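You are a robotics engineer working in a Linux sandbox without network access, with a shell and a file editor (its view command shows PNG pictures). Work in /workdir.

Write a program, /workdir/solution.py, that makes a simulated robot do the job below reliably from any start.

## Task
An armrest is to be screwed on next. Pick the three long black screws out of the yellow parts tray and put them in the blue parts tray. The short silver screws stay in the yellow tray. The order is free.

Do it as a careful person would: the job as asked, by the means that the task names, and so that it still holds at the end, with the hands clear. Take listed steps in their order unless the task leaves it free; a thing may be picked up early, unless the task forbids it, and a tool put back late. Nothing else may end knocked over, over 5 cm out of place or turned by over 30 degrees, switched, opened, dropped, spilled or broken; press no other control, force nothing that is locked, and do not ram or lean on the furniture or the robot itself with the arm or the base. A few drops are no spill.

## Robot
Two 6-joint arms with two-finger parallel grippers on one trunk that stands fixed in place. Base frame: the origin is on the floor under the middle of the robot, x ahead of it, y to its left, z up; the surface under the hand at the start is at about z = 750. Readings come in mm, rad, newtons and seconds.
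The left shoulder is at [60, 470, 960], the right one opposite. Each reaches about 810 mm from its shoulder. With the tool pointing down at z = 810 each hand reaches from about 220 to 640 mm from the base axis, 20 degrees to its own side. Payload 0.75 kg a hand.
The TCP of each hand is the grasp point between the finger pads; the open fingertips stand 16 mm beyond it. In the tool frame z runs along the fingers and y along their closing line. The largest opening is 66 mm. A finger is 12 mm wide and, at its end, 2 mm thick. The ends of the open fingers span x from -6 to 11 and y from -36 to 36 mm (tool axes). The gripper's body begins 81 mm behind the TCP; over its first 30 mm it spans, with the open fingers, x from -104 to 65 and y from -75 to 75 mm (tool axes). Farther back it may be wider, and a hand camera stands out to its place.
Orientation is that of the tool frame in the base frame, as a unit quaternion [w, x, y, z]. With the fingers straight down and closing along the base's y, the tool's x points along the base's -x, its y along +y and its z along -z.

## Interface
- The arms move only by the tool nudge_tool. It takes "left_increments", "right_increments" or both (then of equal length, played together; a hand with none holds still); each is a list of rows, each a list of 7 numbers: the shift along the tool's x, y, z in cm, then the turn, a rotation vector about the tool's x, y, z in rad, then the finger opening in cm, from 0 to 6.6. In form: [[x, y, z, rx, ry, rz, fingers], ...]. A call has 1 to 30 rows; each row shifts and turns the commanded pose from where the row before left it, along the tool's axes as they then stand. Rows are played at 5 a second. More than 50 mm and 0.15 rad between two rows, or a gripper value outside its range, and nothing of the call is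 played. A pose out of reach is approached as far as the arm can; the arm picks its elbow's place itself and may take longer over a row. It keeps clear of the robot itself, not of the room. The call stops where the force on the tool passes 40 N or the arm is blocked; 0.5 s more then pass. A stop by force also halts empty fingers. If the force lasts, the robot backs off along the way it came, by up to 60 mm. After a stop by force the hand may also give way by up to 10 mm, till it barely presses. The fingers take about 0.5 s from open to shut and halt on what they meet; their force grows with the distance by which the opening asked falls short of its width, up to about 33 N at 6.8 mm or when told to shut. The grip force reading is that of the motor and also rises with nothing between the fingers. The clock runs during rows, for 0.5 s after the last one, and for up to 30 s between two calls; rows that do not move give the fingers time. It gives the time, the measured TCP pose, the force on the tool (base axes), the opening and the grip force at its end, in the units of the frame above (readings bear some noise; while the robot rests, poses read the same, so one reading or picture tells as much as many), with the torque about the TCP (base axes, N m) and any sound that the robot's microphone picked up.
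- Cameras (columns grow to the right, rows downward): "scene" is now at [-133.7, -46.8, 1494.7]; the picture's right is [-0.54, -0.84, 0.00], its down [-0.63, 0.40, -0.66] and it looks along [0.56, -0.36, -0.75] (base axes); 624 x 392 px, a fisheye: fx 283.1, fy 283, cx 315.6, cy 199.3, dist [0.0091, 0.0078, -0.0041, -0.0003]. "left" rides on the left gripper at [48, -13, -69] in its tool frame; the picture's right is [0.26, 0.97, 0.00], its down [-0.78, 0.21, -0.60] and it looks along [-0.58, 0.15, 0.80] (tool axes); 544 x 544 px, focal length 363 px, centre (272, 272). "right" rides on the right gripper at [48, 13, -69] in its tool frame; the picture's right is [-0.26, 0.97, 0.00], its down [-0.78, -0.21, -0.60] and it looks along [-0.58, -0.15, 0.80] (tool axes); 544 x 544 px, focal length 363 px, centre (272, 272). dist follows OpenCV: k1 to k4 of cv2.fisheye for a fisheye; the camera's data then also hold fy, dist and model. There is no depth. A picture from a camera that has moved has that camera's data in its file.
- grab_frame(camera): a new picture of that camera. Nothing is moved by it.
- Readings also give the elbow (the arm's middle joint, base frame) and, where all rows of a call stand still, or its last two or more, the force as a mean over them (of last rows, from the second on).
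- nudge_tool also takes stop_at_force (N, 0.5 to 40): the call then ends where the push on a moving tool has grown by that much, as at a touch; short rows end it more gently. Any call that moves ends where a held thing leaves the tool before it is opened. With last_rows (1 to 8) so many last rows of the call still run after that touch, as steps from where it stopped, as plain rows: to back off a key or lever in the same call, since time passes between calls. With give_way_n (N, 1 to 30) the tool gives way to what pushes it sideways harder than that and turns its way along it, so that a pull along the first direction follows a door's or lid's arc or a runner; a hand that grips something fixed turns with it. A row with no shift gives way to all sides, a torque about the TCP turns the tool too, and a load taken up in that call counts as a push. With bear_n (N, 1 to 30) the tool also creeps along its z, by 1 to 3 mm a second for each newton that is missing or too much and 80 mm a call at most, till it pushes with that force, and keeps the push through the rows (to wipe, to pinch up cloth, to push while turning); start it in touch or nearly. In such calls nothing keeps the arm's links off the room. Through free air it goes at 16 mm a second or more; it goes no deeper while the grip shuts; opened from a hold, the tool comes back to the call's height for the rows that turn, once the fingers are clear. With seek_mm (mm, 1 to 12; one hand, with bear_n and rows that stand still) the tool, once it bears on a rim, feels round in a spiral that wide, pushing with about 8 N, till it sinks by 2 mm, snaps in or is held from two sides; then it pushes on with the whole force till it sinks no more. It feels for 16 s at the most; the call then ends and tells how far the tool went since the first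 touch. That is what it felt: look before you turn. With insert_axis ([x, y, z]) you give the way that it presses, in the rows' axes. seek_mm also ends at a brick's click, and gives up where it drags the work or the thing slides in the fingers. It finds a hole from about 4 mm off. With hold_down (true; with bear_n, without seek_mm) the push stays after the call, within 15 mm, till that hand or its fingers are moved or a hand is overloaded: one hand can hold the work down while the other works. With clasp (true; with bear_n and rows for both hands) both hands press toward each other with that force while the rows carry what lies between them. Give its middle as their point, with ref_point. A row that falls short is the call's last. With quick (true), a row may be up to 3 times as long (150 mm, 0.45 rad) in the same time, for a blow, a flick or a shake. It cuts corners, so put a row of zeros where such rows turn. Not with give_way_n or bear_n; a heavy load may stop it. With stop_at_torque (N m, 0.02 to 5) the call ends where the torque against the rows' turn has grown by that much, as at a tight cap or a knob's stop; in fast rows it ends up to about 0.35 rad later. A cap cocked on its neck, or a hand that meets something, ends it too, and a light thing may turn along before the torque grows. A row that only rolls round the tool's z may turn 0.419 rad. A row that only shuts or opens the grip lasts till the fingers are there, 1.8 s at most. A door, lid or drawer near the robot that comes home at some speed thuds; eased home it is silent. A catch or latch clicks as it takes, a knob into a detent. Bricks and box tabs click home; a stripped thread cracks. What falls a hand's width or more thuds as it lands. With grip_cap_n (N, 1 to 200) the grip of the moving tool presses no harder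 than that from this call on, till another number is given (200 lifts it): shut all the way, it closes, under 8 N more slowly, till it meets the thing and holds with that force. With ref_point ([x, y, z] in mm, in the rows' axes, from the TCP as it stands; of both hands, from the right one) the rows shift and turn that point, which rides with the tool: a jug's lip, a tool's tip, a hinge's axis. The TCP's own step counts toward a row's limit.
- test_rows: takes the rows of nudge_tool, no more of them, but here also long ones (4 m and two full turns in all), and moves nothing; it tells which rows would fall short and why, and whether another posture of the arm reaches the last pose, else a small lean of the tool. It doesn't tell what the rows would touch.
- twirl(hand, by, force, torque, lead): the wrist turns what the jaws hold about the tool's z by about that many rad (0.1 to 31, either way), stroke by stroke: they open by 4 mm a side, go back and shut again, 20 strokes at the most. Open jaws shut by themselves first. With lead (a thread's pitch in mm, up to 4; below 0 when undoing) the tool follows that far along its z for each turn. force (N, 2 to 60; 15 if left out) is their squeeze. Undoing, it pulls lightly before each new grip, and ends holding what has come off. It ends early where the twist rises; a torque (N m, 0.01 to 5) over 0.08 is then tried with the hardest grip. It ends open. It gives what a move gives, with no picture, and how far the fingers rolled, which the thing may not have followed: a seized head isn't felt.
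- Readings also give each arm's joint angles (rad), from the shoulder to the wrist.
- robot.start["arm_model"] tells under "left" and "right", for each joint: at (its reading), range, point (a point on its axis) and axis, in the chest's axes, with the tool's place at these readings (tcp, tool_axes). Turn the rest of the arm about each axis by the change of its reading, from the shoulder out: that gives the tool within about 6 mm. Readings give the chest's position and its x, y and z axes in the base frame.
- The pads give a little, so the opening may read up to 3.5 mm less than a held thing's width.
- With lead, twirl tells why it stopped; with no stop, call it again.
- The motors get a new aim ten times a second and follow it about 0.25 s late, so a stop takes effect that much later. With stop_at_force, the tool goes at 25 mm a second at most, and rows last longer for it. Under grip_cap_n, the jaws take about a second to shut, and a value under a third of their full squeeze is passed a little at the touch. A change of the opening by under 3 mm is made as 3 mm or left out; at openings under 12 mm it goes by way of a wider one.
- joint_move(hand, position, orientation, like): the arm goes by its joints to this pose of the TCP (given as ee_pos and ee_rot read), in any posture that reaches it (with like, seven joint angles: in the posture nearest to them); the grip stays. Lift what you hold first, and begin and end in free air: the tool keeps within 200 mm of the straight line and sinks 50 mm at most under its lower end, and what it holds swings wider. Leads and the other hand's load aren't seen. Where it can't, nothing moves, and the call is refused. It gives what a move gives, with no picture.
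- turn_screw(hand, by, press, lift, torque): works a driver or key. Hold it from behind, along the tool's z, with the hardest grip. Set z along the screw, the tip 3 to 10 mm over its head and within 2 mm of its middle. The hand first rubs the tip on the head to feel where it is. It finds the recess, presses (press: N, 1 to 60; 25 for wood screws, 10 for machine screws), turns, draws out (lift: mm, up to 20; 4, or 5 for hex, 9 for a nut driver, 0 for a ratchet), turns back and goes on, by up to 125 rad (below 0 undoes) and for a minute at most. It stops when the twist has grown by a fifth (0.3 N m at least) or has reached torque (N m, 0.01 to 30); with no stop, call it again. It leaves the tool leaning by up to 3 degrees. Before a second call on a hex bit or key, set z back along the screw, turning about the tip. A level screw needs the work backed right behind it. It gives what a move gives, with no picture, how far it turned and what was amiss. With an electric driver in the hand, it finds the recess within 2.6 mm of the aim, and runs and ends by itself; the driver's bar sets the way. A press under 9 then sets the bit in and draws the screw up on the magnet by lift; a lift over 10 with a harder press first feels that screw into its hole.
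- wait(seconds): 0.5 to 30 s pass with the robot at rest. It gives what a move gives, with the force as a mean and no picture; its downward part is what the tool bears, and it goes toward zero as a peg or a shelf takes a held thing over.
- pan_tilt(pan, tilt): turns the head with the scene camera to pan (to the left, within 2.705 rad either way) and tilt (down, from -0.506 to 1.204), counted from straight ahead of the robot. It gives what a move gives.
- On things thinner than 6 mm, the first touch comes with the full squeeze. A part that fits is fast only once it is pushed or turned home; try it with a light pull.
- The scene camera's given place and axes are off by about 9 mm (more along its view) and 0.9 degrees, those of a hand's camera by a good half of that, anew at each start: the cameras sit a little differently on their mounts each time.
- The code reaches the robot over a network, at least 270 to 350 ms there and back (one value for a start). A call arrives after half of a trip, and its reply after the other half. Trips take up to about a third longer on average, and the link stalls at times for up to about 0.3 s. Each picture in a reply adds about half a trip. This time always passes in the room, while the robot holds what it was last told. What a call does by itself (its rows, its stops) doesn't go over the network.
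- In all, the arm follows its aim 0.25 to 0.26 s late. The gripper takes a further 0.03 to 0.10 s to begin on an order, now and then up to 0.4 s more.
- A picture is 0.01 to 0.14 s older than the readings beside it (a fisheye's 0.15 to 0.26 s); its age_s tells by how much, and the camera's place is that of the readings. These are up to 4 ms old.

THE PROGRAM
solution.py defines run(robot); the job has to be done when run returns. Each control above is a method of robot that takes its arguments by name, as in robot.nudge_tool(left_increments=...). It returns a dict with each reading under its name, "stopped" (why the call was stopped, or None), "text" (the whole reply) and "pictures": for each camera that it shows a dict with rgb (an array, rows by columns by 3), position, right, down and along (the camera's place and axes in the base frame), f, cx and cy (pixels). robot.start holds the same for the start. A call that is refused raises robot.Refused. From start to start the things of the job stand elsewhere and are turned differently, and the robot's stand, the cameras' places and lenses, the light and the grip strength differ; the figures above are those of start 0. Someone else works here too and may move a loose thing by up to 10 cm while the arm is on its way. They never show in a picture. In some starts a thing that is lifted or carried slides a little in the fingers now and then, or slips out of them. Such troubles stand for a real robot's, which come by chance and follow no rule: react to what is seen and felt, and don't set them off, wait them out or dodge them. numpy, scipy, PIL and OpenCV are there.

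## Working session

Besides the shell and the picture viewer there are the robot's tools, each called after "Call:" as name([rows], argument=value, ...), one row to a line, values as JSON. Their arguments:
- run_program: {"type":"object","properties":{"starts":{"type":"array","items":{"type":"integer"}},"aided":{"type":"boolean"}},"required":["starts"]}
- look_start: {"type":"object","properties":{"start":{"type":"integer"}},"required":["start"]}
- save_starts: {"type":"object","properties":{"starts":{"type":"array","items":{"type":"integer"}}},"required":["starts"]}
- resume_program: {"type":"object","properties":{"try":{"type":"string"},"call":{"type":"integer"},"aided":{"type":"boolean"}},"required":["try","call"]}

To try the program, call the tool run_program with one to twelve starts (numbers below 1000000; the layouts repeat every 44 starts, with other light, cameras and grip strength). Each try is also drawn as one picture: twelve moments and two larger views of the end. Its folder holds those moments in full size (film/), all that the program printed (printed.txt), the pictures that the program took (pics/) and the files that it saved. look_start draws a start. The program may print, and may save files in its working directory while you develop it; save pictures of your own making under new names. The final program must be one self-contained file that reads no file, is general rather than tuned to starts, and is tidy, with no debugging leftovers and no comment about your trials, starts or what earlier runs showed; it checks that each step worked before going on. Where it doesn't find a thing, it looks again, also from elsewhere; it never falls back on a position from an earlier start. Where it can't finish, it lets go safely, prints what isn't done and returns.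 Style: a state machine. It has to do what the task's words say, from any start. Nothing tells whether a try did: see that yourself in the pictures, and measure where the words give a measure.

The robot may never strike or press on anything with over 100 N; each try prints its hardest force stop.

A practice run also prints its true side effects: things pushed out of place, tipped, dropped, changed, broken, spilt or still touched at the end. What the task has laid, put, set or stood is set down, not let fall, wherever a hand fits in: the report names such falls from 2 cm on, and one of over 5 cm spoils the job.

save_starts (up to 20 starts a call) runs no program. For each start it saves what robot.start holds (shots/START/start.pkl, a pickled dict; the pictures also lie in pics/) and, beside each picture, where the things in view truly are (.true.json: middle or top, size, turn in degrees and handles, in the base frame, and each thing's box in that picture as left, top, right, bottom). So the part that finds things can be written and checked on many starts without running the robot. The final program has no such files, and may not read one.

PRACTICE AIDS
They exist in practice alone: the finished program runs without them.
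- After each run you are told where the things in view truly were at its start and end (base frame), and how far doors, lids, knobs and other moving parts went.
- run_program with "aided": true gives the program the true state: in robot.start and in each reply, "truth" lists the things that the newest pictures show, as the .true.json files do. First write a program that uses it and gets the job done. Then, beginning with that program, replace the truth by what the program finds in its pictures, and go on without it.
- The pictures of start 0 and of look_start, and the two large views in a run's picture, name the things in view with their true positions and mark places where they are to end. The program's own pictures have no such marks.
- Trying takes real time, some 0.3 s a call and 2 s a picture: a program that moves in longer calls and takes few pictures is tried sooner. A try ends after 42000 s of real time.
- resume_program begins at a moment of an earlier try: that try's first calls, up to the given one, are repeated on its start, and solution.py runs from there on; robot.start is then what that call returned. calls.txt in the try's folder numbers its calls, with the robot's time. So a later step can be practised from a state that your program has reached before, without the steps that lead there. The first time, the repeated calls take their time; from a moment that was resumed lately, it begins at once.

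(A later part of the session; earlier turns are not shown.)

```bash
cd /workdir && ls && ls src runs && cat src/a_head.py
```

```text
a.png
b.png
c.png
dump.py
e1.py
e2.py
lib0.py
m0.png
m12.png
m24.png
m36.png
mont.py
pics
reach.py
runs
sc.py
shots
solution.py
src
start0
t1.py
t2.py
t3.py
t4.py
t5.py
t6.py
t7.py
tv.py
zoom.py
runs:
004_start0
005_start1
005_start19
005_start33
005_start39
006_start1
006_start19
006_start33
006_start39

src:
a_head.py
b_vision.py
"""Move the three long black screws from the yellow parts tray to the blue one.

The scene camera finds the two trays roughly. Everything finer comes from a hand camera, which is
calibrated on its own fingertips; the rim of a tray in the same picture tells how far the hand
truly lies from its reading. Lengths are in mm and angles in rad, in the base frame unless a name
or comment says otherwise.
"""
from dataclasses import dataclass
from enum import Enum, auto
from itertools import product

import cv2
import numpy as np
from scipy.ndimage import map_coordinates
from scipy.optimize import least_squares
from scipy.spatial.transform import Rotation

# ---------------------------------------------------------------- the things and the hand

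SCREWS_WANTED = 3
BENCH = 750.0
RIM = BENCH + 26.0
TRAY_FLOOR = BENCH + 3.5
TRAY_HALF = np.array([65.0, 50.0])
TRAY_CORNER = 12.0
TRAY_WALL = 3.0

SCREW_TILT = np.radians(10)        # a lying screw rests on its tip and the edge of its head
SHANK_HEIGHT = 4.7                 # of the middle of the shank over what the screw lies on
SHANK_PROFILE = [(-10.0, 2.3), (-9.3, 2.9), (10.0, 2.9)]           # (along the axis, radius)
HEAD_PROFILE = [(10.0, 5.6), (10.8, 6.3), (12.0, 6.1), (13.2, 4.7), (14.0, 2.4)]

TIP = np.array([3.5, 0.0, 16.0])   # the point between the fingertips, from the TCP in tool axes
UP = np.array([0.0, 0.0, 1.0])
FINGERS_DOWN = np.diag([-1.0, 1.0, -1.0])
WIDE_OPEN = 66.0


def turn(vector):
    return Rotation.from_rotvec(vector).as_matrix()


def turn_between(first, second):
    """The rotation vector, in the axes of `first`, that takes `first` to `second`."""
    return Rotation.from_matrix(first.T @ second).as_rotvec()


def unit(vectors):
    return vectors / np.maximum(np.linalg.norm(vectors, axis=-1, keepdims=True), 1e-9)


def placed(points, x, y, yaw, z):
    """Points given in a thing's own frame, once it stands at x, y, z and is turned by yaw."""
    cos, sin = np.cos(yaw), np.sin(yaw)
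    return points @ np.array([[cos, sin, 0], [-sin, cos, 0], [0, 0, 1]]) + [x, y, z]


def finger(side, opening, heights):
    """Corners of one finger's cross sections so far back from its end (from TIP, tool axes)."""
    return np.array([[x, side * (opening / 2 + y), -h] for h in heights
                     for x in (5.0 + 0.2 * h, -4.9 - 0.36 * h) for y in (0.1 * h, 1.7 + 0.445 * h)])


def finger_root(side, opening):
    """Corners of the block that a finger stands on (from TIP, tool axes)."""
    return np.array([[x, side * (opening / 2 + y), -h] for x, h in
                     [(14, 41), (22, 47), (24, 54), (20, 66), (-28, 66)] for y in (4, 26)])


def screw_part(profile):
    """Surface points of a turned part of a lying screw whose head points along +x."""
    around = np.linspace(0, 2 * np.pi, 16, endpoint=False)
    points = np.array([[u, r * np.cos(a), r * np.sin(a)] for u, r in profile for a in around])
    return points @ turn([0, -SCREW_TILT, 0]).T + SHANK_HEIGHT * UP


def tray_ring(height):
    """The outer outline of a tray, so high over the bench."""
    return np.array([[*(np.multiply(corner, TRAY_HALF - TRAY_CORNER)
                        + TRAY_CORNER * np.array([np.cos(a), np.sin(a)])), height]
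                     for k, corner in enumerate([(1, 1), (-1, 1), (-1, -1), (1, -1)])
                     for a in np.linspace(k, k + 1, 6) * np.pi / 2])


SCREW_PARTS = [screw_part(SHANK_PROFILE), screw_part(HEAD_PROFILE)]
TRAY_TOP = tray_ring(RIM - BENCH)
TRAY_BODY = np.vstack([TRAY_TOP, tray_ring(5.0)])


@dataclass
class Tray:
    colour: str
    xy: np.ndarray
    yaw: float

    def outside_by(self, points):
        """The level distance of points from the tray's outline, below zero inside it."""
        cos, sin = np.cos(self.yaw), np.sin(self.yaw)
        local = (points[..., :2] - self.xy) @ np.array([[cos, -sin], [sin, cos]])
        beyond = np.abs(local) - (TRAY_HALF - TRAY_CORNER)
        return (np.linalg.norm(np.maximum(beyond, 0), axis=-1)
                + np.minimum(beyond.max(axis=-1), 0) - TRAY_CORNER)

    def holds(self, point):
        return bool(self.outside_by(point) < 0)


@dataclass
class Screw:
    xy: np.ndarray      # the middle of the shank
    yaw: float          # from the tip towards the head
    floor: float        # the height of what it lies on

    def placed(self, points):
        return placed(points, *self.xy, self.yaw, self.floor)


def floor_under(point, trays):
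    return TRAY_FLOOR if any(tray.holds(point) for tray in trays) else BENCH
```

```bash
cd /workdir && cat src/b_vision.py && cat tv.py
```

```text
# ---------------------------------------------------------------- seeing

class View:
    """A picture, with the measures of colour that tell the trays from the wood."""

    def __init__(self, picture):
        self.picture = picture
        smooth = cv2.GaussianBlur(picture["rgb"].astype(np.float32), (0, 0), 0.8)
        red, green, blue = np.log(smooth + 10).transpose(2, 0, 1)
        self.value = smooth.max(axis=2)
        self.colours = {"yellow": green - blue, "blue": blue - red}
        self.shades = {"yellow": green, "blue": blue}
        self.covered = np.zeros(self.value.shape, bool)
        self.lit = self.value > 0.3 * np.percentile(self.value, 85)
        self.wood = {}

    def project(self, points):
        raise NotImplementedError

    def sample(self, image, points):
        """What an image of this view holds where the points show; zero outside the picture."""
        pixels = self.project(points).astype(np.float32)
        return cv2.remap(image.astype(np.float32), pixels[..., 0], pixels[..., 1], cv2.INTER_LINEAR)

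    def measure_wood(self):
        warm = self.lit & ~self.covered & (self.colours["blue"] < np.median(self.colours["blue"]))
        return {name: float(np.median(image[warm])) for name, image in self.colours.items()}

    def tray_mask(self, colour):
        if colour == "yellow":
            least = max(self.wood[colour] + 0.25, 0.45)
        else:
            least = min(self.wood[colour] + 0.75, 0.3)
        return (self.colours[colour] > least) & self.lit & ~self.covered


class SceneView(View):
    """A picture of the fisheye on the head."""

    def __init__(self, picture):
        super().__init__(picture)
        self.centre = np.array(picture["position"], float)
        self.axes = np.array([picture["right"], picture["down"], picture["along"]], float).T
        self.covered = ~self.lit
        bench = level_grid([500, 0], 200, 5, BENCH)
        warm = self.sample(self.colours["blue"], bench) < -0.2
        warm &= self.sample(self.lit, bench) > 0.9
        self.wood = {name: float(np.median(self.sample(image, bench)[warm])) if warm.any() else 0.0
                     for name, image in self.colours.items()}

    def project(self, points):
        picture = self.picture
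        seen = (points - self.centre) @ self.axes
        angle = np.arctan2(np.linalg.norm(seen[..., :2], axis=-1), seen[..., 2])
        radius = angle * (1 + sum(k * angle ** (2 * i + 2) for i, k in enumerate(picture["dist"])))
        return (unit(seen[..., :2]) * radius[..., None] * [picture["f"], picture["fy"]]
                + [picture["cx"] - 0.5, picture["cy"] - 0.5])


class HandView(View):
    """A picture of a hand camera.

    `fault` is what the arm's reading is wrong by: a tilt about x, a tilt about y and a height.
    The level place and heading of the fingertips are taken as read, so that whatever is found in
    the picture is found where this hand has to go to reach it.
    """

    def __init__(self, picture, arm):
        super().__init__(picture)
        self.read_tip, self.read_rot, self.opening = arm.tip, arm.rot, arm.opening
        self.camera_axes, self.wood = arm.camera_axes, arm.wood
        self.fault = arm.fault.copy()
        self.mount(arm.camera_place)

    def mount(self, camera_place):
        self.camera_place = camera_place
        covered = np.zeros(self.value.shape, np.uint8)
        for side in (-1, 1):
            for part in (finger(side, self.opening, (0, 55)), finger_root(side, self.opening)):
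                fill_hull(covered, self.pinhole((part - camera_place) @ self.camera_axes))
        self.covered = cv2.dilate(covered, np.ones((7, 7), np.uint8)) > 0

    def hand(self, fault=None):
        """The true place of the fingertips and the true tool axes."""
        fault = self.fault if fault is None else fault
        return self.read_tip + fault[2] * UP, turn([fault[0], fault[1], 0]) @ self.read_rot

    def camera(self, fault=None):
        tip, rot = self.hand(fault)
        return tip + rot @ self.camera_place, rot @ self.camera_axes

    @property
    def centre(self):
        return self.camera()[0]

    def pinhole(self, seen):
        picture = self.picture
        return (seen[..., :2] / np.maximum(seen[..., 2:], 5.0) * picture["f"]
                + [picture["cx"] - 0.5, picture["cy"] - 0.5])

    def project(self, points, fault=None):
        centre, axes = self.camera(fault)
        return self.pinhole((points - centre) @ axes)

    def on_level(self, pixel, z):
        """The point at height z that shows at a pixel; None if the pixel looks too near level."""
        picture = self.picture
        centre, axes = self.camera()
        ray = unit(axes @ [pixel[0] + 0.5 - picture["cx"], pixel[1] + 0.5 - picture["cy"],
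                           picture["f"]])
        return centre + ray * (z - centre[2]) / ray[2] if ray[2] < -0.25 else None

    def shows(self, pixels):
        """Which pixels lie within the picture and are not hidden by the fingers."""
        columns, rows = np.round(pixels).astype(int).T
        height, width = self.covered.shape
        inside = (columns > 1) & (columns < width - 2) & (rows > 1) & (rows < height - 2)
        return inside & ~self.covered[rows.clip(0, height - 1), columns.clip(0, width - 1)]


def fill_hull(image, pixels):
    hull = cv2.convexHull(np.round(np.clip(pixels, -9000, 9000) * 8).astype(np.int32))
    cv2.fillConvexPoly(image, hull, 1, shift=3)


def level_grid(middle, half_size, step, z):
    """A square of points at height z; x runs along its columns and y along its rows."""
    offsets = np.arange(-half_size, half_size + step / 2, step)
    x, y = np.meshgrid(middle[0] + offsets, middle[1] + offsets)
    return np.stack([x, y, np.full_like(x, z, dtype=float)], axis=-1)


def outline(parts, to_pixels, spacing):
    """Model points along the outline of some convex parts, with their outward normals in pixels."""
    hulls, found = [], []
    for corners in parts:
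        pixels = to_pixels(corners)
        order = cv2.convexHull(pixels.astype(np.float32), returnPoints=False)[:, 0]
        order = np.append(order, order[0])
        edges = np.diff(pixels[order], axis=0)
        run = np.append(0, np.cumsum(np.linalg.norm(edges, axis=1)))
        along = np.arange(spacing / 2, run[-1], max(spacing, run[-1] / 400))
        points = np.stack([np.interp(along, run, axis) for axis in corners[order].T], axis=1)
        normals = unit(edges[np.searchsorted(run, along) - 1] @ np.array([[0, -1], [1, 0]]))
        hulls.append(pixels[order].astype(np.float32))
        found.append((points, normals))
    for i, (points, normals) in enumerate(found):
        free = np.array([all(cv2.pointPolygonTest(hull, tuple(pixel), True) < -1.5
                             for j, hull in enumerate(hulls) if j != i)
                         for pixel in to_pixels(points).tolist()], bool)
        found[i] = points[free], normals[free]
    return np.vstack([points for points, _ in found]), np.vstack([normals for _, normals in found])


def fit_outline(parts, to_pixels, image, usable, guess, prior, spread, reaches, spacing=4.0):
    """Fit a model's outline to the edges where `image` falls off outwards.

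    to_pixels(parameters, points) draws the model and usable(points, pixels) tells which points
    count. Each round looks for edges within one of `reaches` (pixels). Returns the parameters,
    the number of outline points in view and the share of them that lie on an edge.
    """
    best, in_view, misses = np.array(guess, float), 0, np.array([])
    for reach in reaches:
        points, normals = outline(parts, lambda p: to_pixels(best, p), spacing)
        pixels = to_pixels(best, points)
        keep = usable(points, pixels)
        points, normals, pixels, in_view = points[keep], normals[keep], pixels[keep], keep.sum()
        if in_view < 6:
            return best, in_view, 0.0
        steps = np.arange(-reach - 1, reach + 1.1, 0.5)
        line = pixels[:, None] + normals[:, None] * steps[:, None]
        profile = map_coordinates(image, [line[..., 1], line[..., 0]], order=1, mode="nearest")
        fall = -np.gradient(profile, axis=1)
        fall *= usable(np.repeat(points, len(steps), axis=0), line.reshape(-1, 2)).reshape(fall.shape)
        peak = fall[:, 1:-1].argmax(axis=1) + 1
        before, at, after = (fall[np.arange(in_view), peak + k] for k in (-1, 0, 1))
        shift = np.clip(0.5 * (before - after) / np.minimum(before - 2 * at + after, -1e-6), -1, 1)
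        edges = pixels + normals * (steps[peak] + 0.5 * shift)[:, None]
        clear = at > 0.015

        def residuals(parameters):
            off = ((edges - to_pixels(parameters, points)) * normals).sum(axis=1)[clear]
            softness = max(0.8, reach / 4)
            robust = np.sign(off) * np.sqrt(np.log1p((off / softness) ** 2))
            return np.concatenate([robust, (parameters - prior) / spread])

        best = least_squares(residuals, best, x_scale=spread, max_nfev=12).x
        misses = ((edges - to_pixels(best, points)) * normals).sum(axis=1)[clear]
    return best, in_view, float((np.abs(misses) < 1.3).sum() / in_view)


def find_camera_place(view):
    """Where the camera truly sits on the hand, from the fingertips in its picture, or None."""
    length, nominal = 30.0, view.camera_place
    parts = [finger(side, view.opening, (0, length)) for side in (-1, 1)]
    darkness = -np.log(view.value + 25)

    def to_pixels(place, points):
        return view.pinhole((points - place) @ view.camera_axes)

    def usable(points, pixels):
        return (points[:, 2] > 1 - length) & (np.abs(pixels - 272) < 268).all(axis=1)

    fits = [fit_outline(parts, to_pixels, darkness, usable, nominal + offset, nominal,
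                        np.full(3, 8.0), (30, 15, 6, 3))
            for offset in ([0, 0, 0], [0, 0, -8], [0, 0, 8], [7, 0, 0], [-7, 0, 0])]
    place, _, share = max(fits, key=lambda fit: fit[2])
    return place if share > 0.7 else None


def spot_tray(view, colour, middle, half_size, last=None):
    """The best rough place for a tray around `middle`, and the share of it seen in its colour."""
    step = 3.0
    grid = level_grid(middle, half_size, step, RIM - 6)
    coloured = view.sample(view.tray_mask(colour), grid)
    other = view.sample(view.lit & ~view.covered, grid) - coloured
    window = level_grid([0, 0], 108, step, 0)
    best = None
    for yaw in np.arange(-90, 90, 5) * np.pi / 180 + (last.yaw if last else 0):
        outside = Tray(colour, np.zeros(2), yaw).outside_by(window)
        body = (outside < 0) / np.count_nonzero(outside < 0)
        halo = ((outside > 6) & (outside < 30)) / np.count_nonzero(outside < 0)
        seen, bare, spilt = (cv2.filter2D(image, -1, kernel, borderType=cv2.BORDER_CONSTANT)
                             for image, kernel in ((coloured, body), (other, body), (coloured, halo)))
        score = seen - 0.5 * bare - 0.5 * spilt
        if last:
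            score -= 0.0003 * np.linalg.norm(grid[..., :2] - last.xy, axis=-1)
            score -= 0.04 * abs(yaw - last.yaw)
        cell = np.unravel_index(score.argmax(), score.shape)
        if best is None or score[cell] > best[0]:
            best = score[cell], Tray(colour, grid[cell][:2], yaw), float(seen[cell])
    return best[1:]


def fit_tray(view, tray, spread):
    """Fit a tray's rim near `tray`. Returns the tray and the reading's fault, or None."""
    def to_pixels(parameters, points):
        return view.project(placed(points, *parameters[:3], BENCH), parameters[3:])

    def usable(_, pixels):
        return view.shows(pixels)

    colour = view.colours[tray.colour]
    prior = np.array([*tray.xy, tray.yaw, *view.fault])
    spread = np.array([10, 10, 0.1, *spread])
    rough, _, _ = fit_outline([TRAY_BODY], to_pixels, colour, usable, prior, prior, spread / 3,
                              (30, 16, 8), spacing=6.0)
    fine, in_view, share = fit_outline([TRAY_TOP], to_pixels,
                                       colour + 0.7 * view.shades[tray.colour], usable,
                                       rough, prior, spread, (8, 4, 2), spacing=6.0)
    if in_view < 35 or share < 0.65:
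        return None
    mask = view.tray_mask(tray.colour)
    body = np.zeros(mask.shape, np.uint8)
    fill_hull(body, to_pixels(fine, TRAY_BODY))
    near = cv2.dilate(body, np.ones((61, 61), np.uint8)) > 0
    if (mask & (body > 0)).sum() < 0.85 * (mask & near).sum() + 1:
        return None
    return Tray(tray.colour, fine[:2], fine[2]), fine[3:]


def see_tray(view, tray, spread):
    """Find a tray where it was last, or wherever else it shows, and correct the view by it."""
    fit = fit_tray(view, tray, spread)
    if fit is None:
        rough, share = spot_tray(view, tray.colour, tray.xy, 210, last=tray)
        fit = fit_tray(view, rough, spread) if share > 0.15 else None
    if fit is None:
        return None
    found, view.fault = fit
    return found


def find_black_screws(view, trays, around, radius):
    """The black screws that lie within `radius` of a point."""
    distance = np.linalg.norm(view.centre - [*around[:2], BENCH])
    size = int(16 * view.picture["f"] / distance) | 1
    ground = cv2.morphologyEx(view.value, cv2.MORPH_CLOSE,
                              cv2.getStructuringElement(cv2.MORPH_ELLIPSE, (size, size)))
    dark = np.clip((0.7 - (view.value + 2) / (ground + 2)) / 0.25, 0, 1) * ~view.covered
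    count, labels, boxes, middles = cv2.connectedComponentsWithStats((dark > 0.5).astype(np.uint8))
    screws = []
    for label in range(1, count):
        spot = view.on_level(middles[label], TRAY_FLOOR + SHANK_HEIGHT)
        if spot is None or np.linalg.norm(spot[:2] - around[:2]) > radius:
            continue
        scale = view.picture["f"] / ((spot - view.centre) @ view.camera()[1][:, 2])
        if not 45 < boxes[label, cv2.CC_STAT_AREA] / scale ** 2 < 900:
            continue
        left = cv2.dilate((labels == label).astype(np.uint8), np.ones((5, 5), np.uint8)) * dark
        while left.sum() / scale ** 2 > 45:
            screw, shape = match_screw(view, left, spot, floor_under(spot, trays), scale)
            if screw is None:
                break
            left = left * (cv2.dilate(shape, np.ones((5, 5), np.uint8)) == 0)
            if all(np.linalg.norm(screw.xy - other.xy) > 5 for other in screws):
                screws.append(screw)
    return screws


def screw_shape(view, screw, size, origin=(0, 0)):
    shape = np.zeros(size, np.uint8)
    for part in SCREW_PARTS:
        fill_hull(shape, view.project(screw.placed(part)) - origin)
    return shape


def match_screw(view, dark, spot, floor, scale):
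    """The lying screw that best explains a dark patch, and its pixels; or None twice."""
    half, margin = int(24 * scale), int(44 * scale)
    anchor = view.project(np.array([*spot[:2], floor + SHANK_HEIGHT]))
    column, row = np.round(anchor).astype(int)
    window = np.s_[max(row - margin, 0):row + margin, max(column - margin, 0):column + margin]
    patch, known = dark[window].astype(np.float32), (~view.covered[window]).astype(np.float32)
    border = np.ones((int(3.5 * scale) | 1,) * 2, np.uint8)
    best = (0.0,)
    for yaw in np.arange(24) * np.pi / 12:
        shape = screw_shape(view, Screw(spot[:2], yaw, floor), (2 * half + 1,) * 2, anchor - half)
        body = shape / np.float32(shape.sum())
        halo = (cv2.dilate(shape, border) - shape) / np.float32(shape.sum())
        filled, visible, spilt = (cv2.filter2D(image, -1, kernel, borderType=cv2.BORDER_CONSTANT)
                                  for image, kernel in ((patch, body), (known, body), (patch, halo)))
        score = filled - 0.7 * (visible - filled) - 0.4 * spilt
        cell = np.unravel_index(score.argmax(), score.shape)
        if score[cell] > best[0]:
            best = score[cell], yaw, (cell[1] + window[1].start, cell[0] + window[0].start)
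    middle = view.on_level(best[2], floor + SHANK_HEIGHT) if best[0] > 0.2 else None
    if middle is None:
        return None, None
    screw, _, share = fit_screw(view, Screw(middle[:2], best[1], floor), 0.01)
    shape = screw_shape(view, screw, dark.shape)
    seen = (shape > 0) & ~view.covered
    if share < 0.45 or not seen.any() or dark[seen].mean() < 0.6:
        return None, None
    return screw, shape


def fit_screw(view, screw, height_spread):
    """Fit a screw's outline. Returns the screw, the reading's fault and the share on edges."""
    def to_pixels(parameters, points):
        return view.project(placed(points, *parameters[:3], screw.floor),
                            [*view.fault[:2], parameters[3]])

    prior = np.array([*screw.xy, screw.yaw, view.fault[2]])
    fit, _, share = fit_outline(SCREW_PARTS, to_pixels, -np.log(view.value + 25),
                                lambda _, pixels: view.shows(pixels), prior, prior,
                                np.array([5, 5, 0.3, height_spread]), (5, 3, 2), spacing=2.5)
    return Screw(fit[:2], fit[2], screw.floor), np.array([*view.fault[:2], fit[3]]), share


import sys,pickle,time,json
exec(open('src/a_head.py').read()+open('src/b_vision.py').read())
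from lib0 import pose
import t6
np.set_printoptions(linewidth=200,suppress=True,precision=1)
class A: pass
def draw(view,trays,screws):
    im=view.picture['rgb'][...,::-1].copy()
    cv2.drawContours(im,cv2.findContours(view.covered.astype(np.uint8),cv2.RETR_LIST,cv2.CHAIN_APPROX_NONE)[0],-1,(255,255,0))
    for t in trays:
        cv2.polylines(im,[np.clip(view.project(placed(TRAY_TOP,*t.xy,t.yaw,BENCH))*8,-1e5,1e5).astype(np.int32)],True,(0,0,255),1,cv2.LINE_AA,3)
    for s in screws:
        for p in SCREW_PARTS: cv2.polylines(im,[cv2.convexHull((view.project(s.placed(p))*8).astype(np.int32))],True,(0,255,0),1,cv2.LINE_AA,3)
    return im
if __name__=='__main__':
  ims=[]
  for s in map(int,sys.argv[1:]):
    st,log=pickle.load(open(f'runs/006_start{s}/log.pkl','rb'))
    sv=SceneView(log[0][5]['pictures']['scene']);t0=time.time()
    T={c:spot_tray(sv,c,[520,0],420) for c in('yellow','blue')};print(T,time.time()-t0)
    for h in('left','right'):
        a=A();a.camera_place=t6.NOM[h][0]-TIP;a.camera_axes=Rotation.from_matrix(t6.NOM[h][1]).as_matrix();a.fault=np.zeros(3);a.wood=None
        tr={c:T[c][0] for c in T};n=0
        for kind,hh,p,R,g,r in log:
            if kind=='move':last=r
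            elif hh==h and h in r['pictures']:
                p,a.rot=pose(last,h);a.tip=p+a.rot@TIP;a.opening=last[h+'_grip_width']
                t0=time.time();v=HandView(r['pictures'][h],a)
                if a.wood is None:
                    a.camera_place=find_camera_place(v);v.mount(a.camera_place);a.wood=v.wood=v.measure_wood();print(a.camera_place+TIP-t6.NOM[h][0],a.wood)
                c=min(tr,key=lambda c:np.linalg.norm(tr[c].xy-a.tip[:2]))
                t=see_tray(v,tr[c],(.05,.05,10) if n==0 else (.03,.03,4));sc=[]
                o=f'{s} {h} {c} z{a.tip[2]:.0f} '
                if t:
                    n+=1;tr[c]=t;a.fault=v.fault;sc=find_black_screws(v,tr.values(),t.xy,120)
                    o+=f'{t.xy} {np.degrees(t.yaw):.1f} tilt {np.degrees(v.fault[:2])} dz {v.fault[2]:.1f} '
                    for x in sc:
                        l=placed(np.r_[x.xy-t.xy,0],0,0,-t.yaw,0);f=fit_screw(v,x,10)
                        o+=f'| {l[:2]} {np.degrees(x.yaw-t.yaw)%360:.0f} s{f[2]:.2f} d{f[1][2]-v.fault[2]:.1f}'
                print(o,f'{time.time()-t0:.1f}s')
                ims.append(draw(v,[t] if t else [],sc)[:380])
  while len(ims)%7:ims.append(ims[0]*0)
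  cv2.imwrite('a.png',cv2.resize(np.vstack([np.hstack(ims[i:i+7]) for i in range(0,len(ims),7)]),None,fx=.5,fy=.5,interpolation=cv2.INTER_AREA))
```

```bash
cd /workdir && cat lib0.py && cat t7.py && cat e2.py && cat sc.py
```

```text
import numpy as np, pickle, time
from scipy.spatial.transform import Rotation as Rot
def q2R(q): return Rot.from_quat([q[1],q[2],q[3],q[0]]).as_matrix()
def pose(r,h): return np.array(r[h+'_ee_pos'],float), q2R(r[h+'_ee_rot'])
def rows_to(p0,R0,p1,R1,g,step=40,astep=0.12,nmin=1):
    rv=Rot.from_matrix(R0.T@R1).as_rotvec()
    n=max(nmin,int(np.ceil(np.linalg.norm(p1-p0)/step)),int(np.ceil(np.linalg.norm(rv)/astep)))
    rows=[];R=R0
    for i in range(n):
        d=R.T@(p1-p0)/n/10
        rows.append([*map(float,d),*map(float,rv/n),g/10])
        R=R@Rot.from_rotvec(rv/n).as_matrix()
    return rows
DOWN=np.diag([-1.,1,-1])
def Rz(a): return Rot.from_rotvec([0,0,a]).as_matrix()
def Ry(a): return Rot.from_rotvec([0,a,0]).as_matrix()
def Rx(a): return Rot.from_rotvec([a,0,0]).as_matrix()
class Arm:
    def __init__(s,robot,h):
        s.robot=robot;s.h=h;s.p,s.R=pose(robot.start,h);s.g=66;s.last=robot.start
    def go(s,p=None,R=None,g=None,hold=0,step=40,**kw):
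        p=s.p if p is None else np.array(p,float);R=s.R if R is None else R; s.g=s.g if g is None else g
        rows=rows_to(s.p,s.R,p,R,s.g,step=step)+[[0,0,0,0,0,0,s.g/10]]*hold
        for i in range(0,len(rows),30):
            r=s.robot.nudge_tool(**{s.h+'_increments':rows[i:i+30]},**kw)
        s.p,s.R=p,R;s.last=r
        pm,Rm=pose(r,s.h)
        if r['stopped']:print(s.h,'t',r['time_s'],'cmd',p.round(1),'err',(pm-p).round(1),'rot err',np.degrees(Rot.from_matrix(Rm@R.T).as_rotvec()).round(2),'F',r[s.h+'_ft_force'],'g',r[s.h+'_grip_width'],r[s.h+'_gripper_force'],r['stopped'],list(r.get('pictures',{})))
        return r
class Kin:
    J=[0,1,3,4,5,6]
    def __init__(s,start,h):
        m=start['arm_model'][h];c=np.array(start['chest position'],float);A=np.array(start['chest axes'],float).T
        s.q0=np.array(m['at'])[s.J];s.pt=np.array(m['point'])[s.J]@A.T+c
        s.ax=np.array(m['axis'])[s.J]@A.T;s.ax/=np.linalg.norm(s.ax,axis=1)[:,None]
        s.tcp=A@np.array(m['tcp'])+c;s.R0=Rot.from_matrix(A@np.array(m['tool_axes']).T).as_matrix();s.S=s.pt[1]
    def fk(s,q,jac=False):
        R=np.eye(3);t=np.zeros(3);P=[];X=[]
        Rs=Rot.from_rotvec(s.ax*(q-s.q0)[:,None]).as_matrix()
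        for i in range(6):
            P.append(R@s.pt[i]+t);X.append(R@s.ax[i])
            t=t+R@(s.pt[i]-Rs[i]@s.pt[i]);R=R@Rs[i]
        p=R@s.tcp+t
        if not jac: return p,R@s.R0
        X=np.array(X)
        return p,R@s.R0,np.vstack([np.cross(X,p-np.array(P)).T,200*X.T])
    def ik(s,p,R,q):
        q=np.array(q,float)
        for _ in range(60):
            pp,RR,J=s.fk(q,True)
            e=np.r_[p-pp,200*Rot.from_matrix(R@RR.T).as_rotvec()]
            if np.abs(e).max()<0.005:break
            d=np.linalg.solve(J.T@J+4*np.eye(6),J.T@e);q+=d*min(1,0.3/np.abs(d).max());q[2]=max(q[2],0.04)
        return q
def toolR(lean_dir,lean,yaw):
    return Rot.from_rotvec(lean*np.array([np.sin(lean_dir),-np.cos(lean_dir),0])).as_matrix()@Rz(yaw)@DOWN
from lib0 import *
import cv2,glob,json,sys
import t6
from scipy.optimize import least_squares
from scipy.ndimage import map_coordinates
np.set_printoptions(linewidth=200,suppress=True,precision=1)
M=[8.5,-1.357,1.711,0.193,0.363,0.445,0.099,-0.039];TIP=np.array([3.5,0,16])
def ring(a=65,b=50,r=12,step=4):
    P=[];N=[]
    for k,(sx,sy) in enumerate(((1,1),(-1,1),(-1,-1),(1,-1))):
        c=np.array([sx*(a-r),sy*(b-r)])
        for t in np.linspace(0,np.pi/2,6)+k*np.pi/2: n=np.array([np.cos(t),np.sin(t)]);P.append(c+r*n);N.append(n)
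        L=2*((a,b)[k%2]-r);d=np.array([-n[1],n[0]]);m=int(2*((65,50)[k%2]-12)/step)
        for j in range(1,m):P.append(c+r*n+d*L*j/m);N.append(n)
    return np.array(P),np.array(N)
def campose(x,p,R,mount):
    R2=Rot.from_rotvec([x[3],x[4],0]).as_matrix()@R
    return p+R@TIP+[0,0,x[5]]+R2@(mount[0]-TIP),R2@mount[1]
def place(x,P,z=776):
    c,s=np.cos(x[2]),np.sin(x[2]);return np.c_[P@np.array([[c,s],[-s,c]])+x[:2],np.full(len(P),z)]
def fit(rgb,p,R,mount,x0,colour,rad=12,Rs=(45,30,20,12,6,3,2)):
    L=np.log(cv2.GaussianBlur(rgb.astype(np.float32),(0,0),.8)+10)
    col=L[...,1]-L[...,2] if colour=='y' else L[...,2]-L[...,0]
    br=L[...,1];x=np.array(x0,float);P,N=ring(r=rad)
    V=rgb.max(2);dark=cv2.dilate((V<.4*np.percentile(V,80)).astype(np.uint8),np.ones((5,5)))
    for Rr in Rs:
        c,C=campose(x,p,R,mount);W=place(x,P);Nw=place(x,P+N)-W
        uv=t6.proj(W,c,C);T=np.c_[-Nw[:,1],Nw[:,0],Nw[:,2]];d=t6.proj(W+T,c,C)-uv;n=np.c_[d[:,1],-d[:,0]];n/=np.linalg.norm(n,axis=1)[:,None]
        n*=np.sign(((t6.proj(W+Nw,c,C)-uv)*n).sum(1))[:,None]
        near=((c-W)*Nw).sum(1)>0
        t=np.arange(-Rr,Rr+.01,.5);q=uv[:,None]+n[:,None]*t[:,None]
        sm=lambda I:map_coordinates(I,[q[...,1],q[...,0]],order=1,mode='nearest')
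        g=-np.gradient(sm(col),axis=1);g=np.where(near[:,None]&(Rr<15),-np.gradient(sm(br),axis=1)*.7+np.maximum(g,0)*.5,g)
        g[sm(dark)>0]=0
        k=g[:,1:-1].argmax(1)+1;i=np.arange(len(k));a,b,cc=g[i,k-1],g[i,k],g[i,k+1]
        Q=uv+n*(t[k]+.5*np.clip(.5*(a-cc)/np.minimum(a-2*b+cc,-1e-6),-1,1))[:,None]
        ok=(b>.02)&(Q>2).all(1)&(Q<541).all(1)&(((W-c)@C)[:,2]>20)
        def f(z): return np.r_[((Q-t6.proj(place(z,P),*campose(z,p,R,mount)))*n).sum(1)[ok],(z-x0)/np.array([20,20,.1,.05,.05,15])*(1+Rr/4)]
        r=least_squares(f,x,loss='cauchy',f_scale=max(.7,Rr/5),x_scale=[1,1,.01,.01,.01,1],max_nfev=15);x=r.x
    res=r.fun[:-6]
    return x,int((np.abs(res)<1).sum()),np.median(np.abs(res)) if len(res) else 9,t6.proj(place(x,P),*campose(x,p,R,mount)),Q[ok]
if __name__=='__main__':
  ims=[]
  for s in map(int,sys.argv[1:]):
    st,log=pickle.load(open(f'runs/006_start{s}/log.pkl','rb'))
    tr=[t for t in st['truth'] if t['name']=='parts tray' and t['yaw']==-45][0]
    for h in('left','right'):
        G=[]
        for kind,hh,p,R,g,r in log:
            if kind=='move':last=r
            elif hh==h and h in r['pictures']:G.append((r['pictures'][h]['rgb'],last[h+'_grip_width'],last))
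        if not G:continue
        mount=t6.cam(t6.fit([(h,[g[:2] for g in G[:2]])],M,[])[1][0],h)
        x0=np.r_[tr['centre'][:2],np.radians(-45),0,0,0];K=Kin(st,h);xp=x0
        for rgb,g,r in G[:7]:
            p,R=pose(r,h);o=[fit(rgb,p,R,mount,xp,'y',rad) for rad in(8,10,12,14)];x,n,e,uv,Q=o[2]
            if n>50 and xp is x0: xp=x
            q=np.array(r[h+'_joint angles'])[K.J];az=np.arctan2(*(p-K.S)[1::-1]);Ra=Rz(az)
            print(s,h,'tip true-read (rad,tan,z)',Ra.T@np.r_[x0[:2]-x[:2],x[5]],'rot',np.degrees(Ra.T@np.r_[x[3:5],x0[2]-x[2]]),[a[1] for a in o],round(e,2),'z',round(p[2]),'q',' '.join(f'{v:.2f}' for v in q))
            im=rgb[...,::-1].copy()
            for u in uv: cv2.circle(im,tuple(np.clip(u,-99,999).round().astype(int)),2,(0,0,255),-1)
            for u in Q: cv2.circle(im,tuple(u.round().astype(int)),1,(0,255,0),-1)
            ims.append(im[:340])
  while len(ims)%7:ims.append(ims[0]*0)
  cv2.imwrite('a.png',cv2.resize(np.vstack([np.hstack(ims[i:i+7]) for i in range(0,len(ims),7)]),None,fx=.5,fy=.5,interpolation=cv2.INTER_AREA))
def run(robot):
    log=[];st=robot.start
    rng=np.random.default_rng(int(st['left_ee_pos'][0]*10))
    A={h:Arm(robot,h) for h in('left','right')};K={h:Kin(st,h) for h in A}
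    def rec(kind,h,r):
        r=dict(r);log.append((kind,h,A[h].p.copy(),A[h].R.copy(),A[h].g,r))
    A['left'].go([330,400,1020],DOWN);A['right'].go([330,-400,1020],DOWN)
    robot.pan_tilt(pan=0,tilt=0.95)
    r=robot.grab_frame(camera='scene');rec('pic','left',r)
    o=find_trays(r['pictures']['scene']);Y=np.r_[o['yellow'][1],763];B=np.r_[o['blue'][1],763]
    for h in A:
        a=A[h];S=K[h].S;home=a.p.copy()
        for C,n in((Y,5),(B,2)):
            if np.linalg.norm((C-S)[:2])>715: continue
            az=np.arctan2(*(C-S)[1::-1]);u=np.array([np.cos(az),np.sin(az),0])
            for k in range(n):
                for tries in range(300):
                    lean=rng.uniform(0,0.6) if k else rng.uniform(0,0.3)
                    R=toolR(az+rng.uniform(-.4,.4),lean,az+(rng.uniform(-2.2,2.2) if k else 0))
                    if k==0: p=C+[0,0,rng.uniform(130,150)]-u*rng.uniform(0,70)
                    else: p=C+[*rng.uniform(-35,35,2),rng.uniform(70,85)]
                    if np.linalg.norm(p-199.7*R[:,2]-S)<597:break
                else: continue
                rec('move',h,a.go(p,R,g=66 if k==0 else 24,hold=1))
                rec('pic',h,robot.grab_frame(camera=h))
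                if k==0 and C is Y:
                    rec('move',h,a.go(g=24,hold=2));rec('pic',h,robot.grab_frame(camera=h))
                for j in range(3):
                    d=rng.normal(size=3)*rng.choice([2,5,8]);d[2]=abs(d[2])*(-1)**j
                    if np.linalg.norm(p+d-199.7*R[:,2]-S)>600: d=d-u*(d@u)
                    rec('move',h,a.go(p+d,R,hold=1))
                if k==1: rec('pic',h,robot.grab_frame(camera=h))
            a.go(a.p+[0,0,50]-40*u)
        a.go(home,DOWN)
    pickle.dump((st,log),open('log.pkl','wb'))
import cv2
def scene_pix(pic,P):
    v=(P-pic['position'])@np.array([pic['right'],pic['down'],pic['along']]).T
    r=np.hypot(v[...,0],v[...,1]);th=np.arctan2(r,v[...,2])
    td=th*(1+sum(k*th**(2*i+2) for i,k in enumerate(pic['dist'])))
    return (pic['cx']-.5+pic['f']*td*v[...,0]/r).astype(np.float32),(pic['cy']-.5+pic['fy']*td*v[...,1]/r).astype(np.float32)
def find_trays(pic,dbg=None):
    xs=np.arange(150,900,2.5);ys=np.arange(-500,500,2.5)
    P=np.stack([*np.meshgrid(xs,ys,indexing='ij'),np.full((len(xs),len(ys)),768.)],-1)
    top=cv2.remap(pic['rgb'],*scene_pix(pic,P),cv2.INTER_LINEAR)
    L=np.log(cv2.GaussianBlur(top,(0,0),1).astype(np.float32)+8)
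    yel=L[...,1]-L[...,2];blu=L[...,2]-L[...,0]
    wood=(blu<-.25)&(top.max(2)>80)
    out={}
    for name,m in(('yellow',(yel>np.median(yel[wood])+.3)&(top.max(2)>50)),('blue',(blu>np.median(blu[wood])+.85)&(top.max(2)>50))):
        m=cv2.morphologyEx(m.astype(np.uint8),cv2.MORPH_CLOSE,np.ones((3,3)))
        best=None
        for c in cv2.findContours(m,cv2.RETR_EXTERNAL,cv2.CHAIN_APPROX_NONE)[0]:
            (cy,cx),(a,b),ang=cv2.minAreaRect(c)
            area=cv2.contourArea(cv2.convexHull(c))*6.25
            yaw=np.radians(90-ang) if a>b else np.radians(-ang)
            a,b=max(a,b)*2.5,min(a,b)*2.5
            err=abs(a-136)/136+abs(b-106)/106+abs(area-14000)/14000
            if best is None or err<best[0]: best=(err,np.array([xs[0]+2.5*cx,ys[0]+2.5*cy]),yaw,a,b,area)
        out[name]=best
    if dbg is not None: dbg.append(top)
    return out
```

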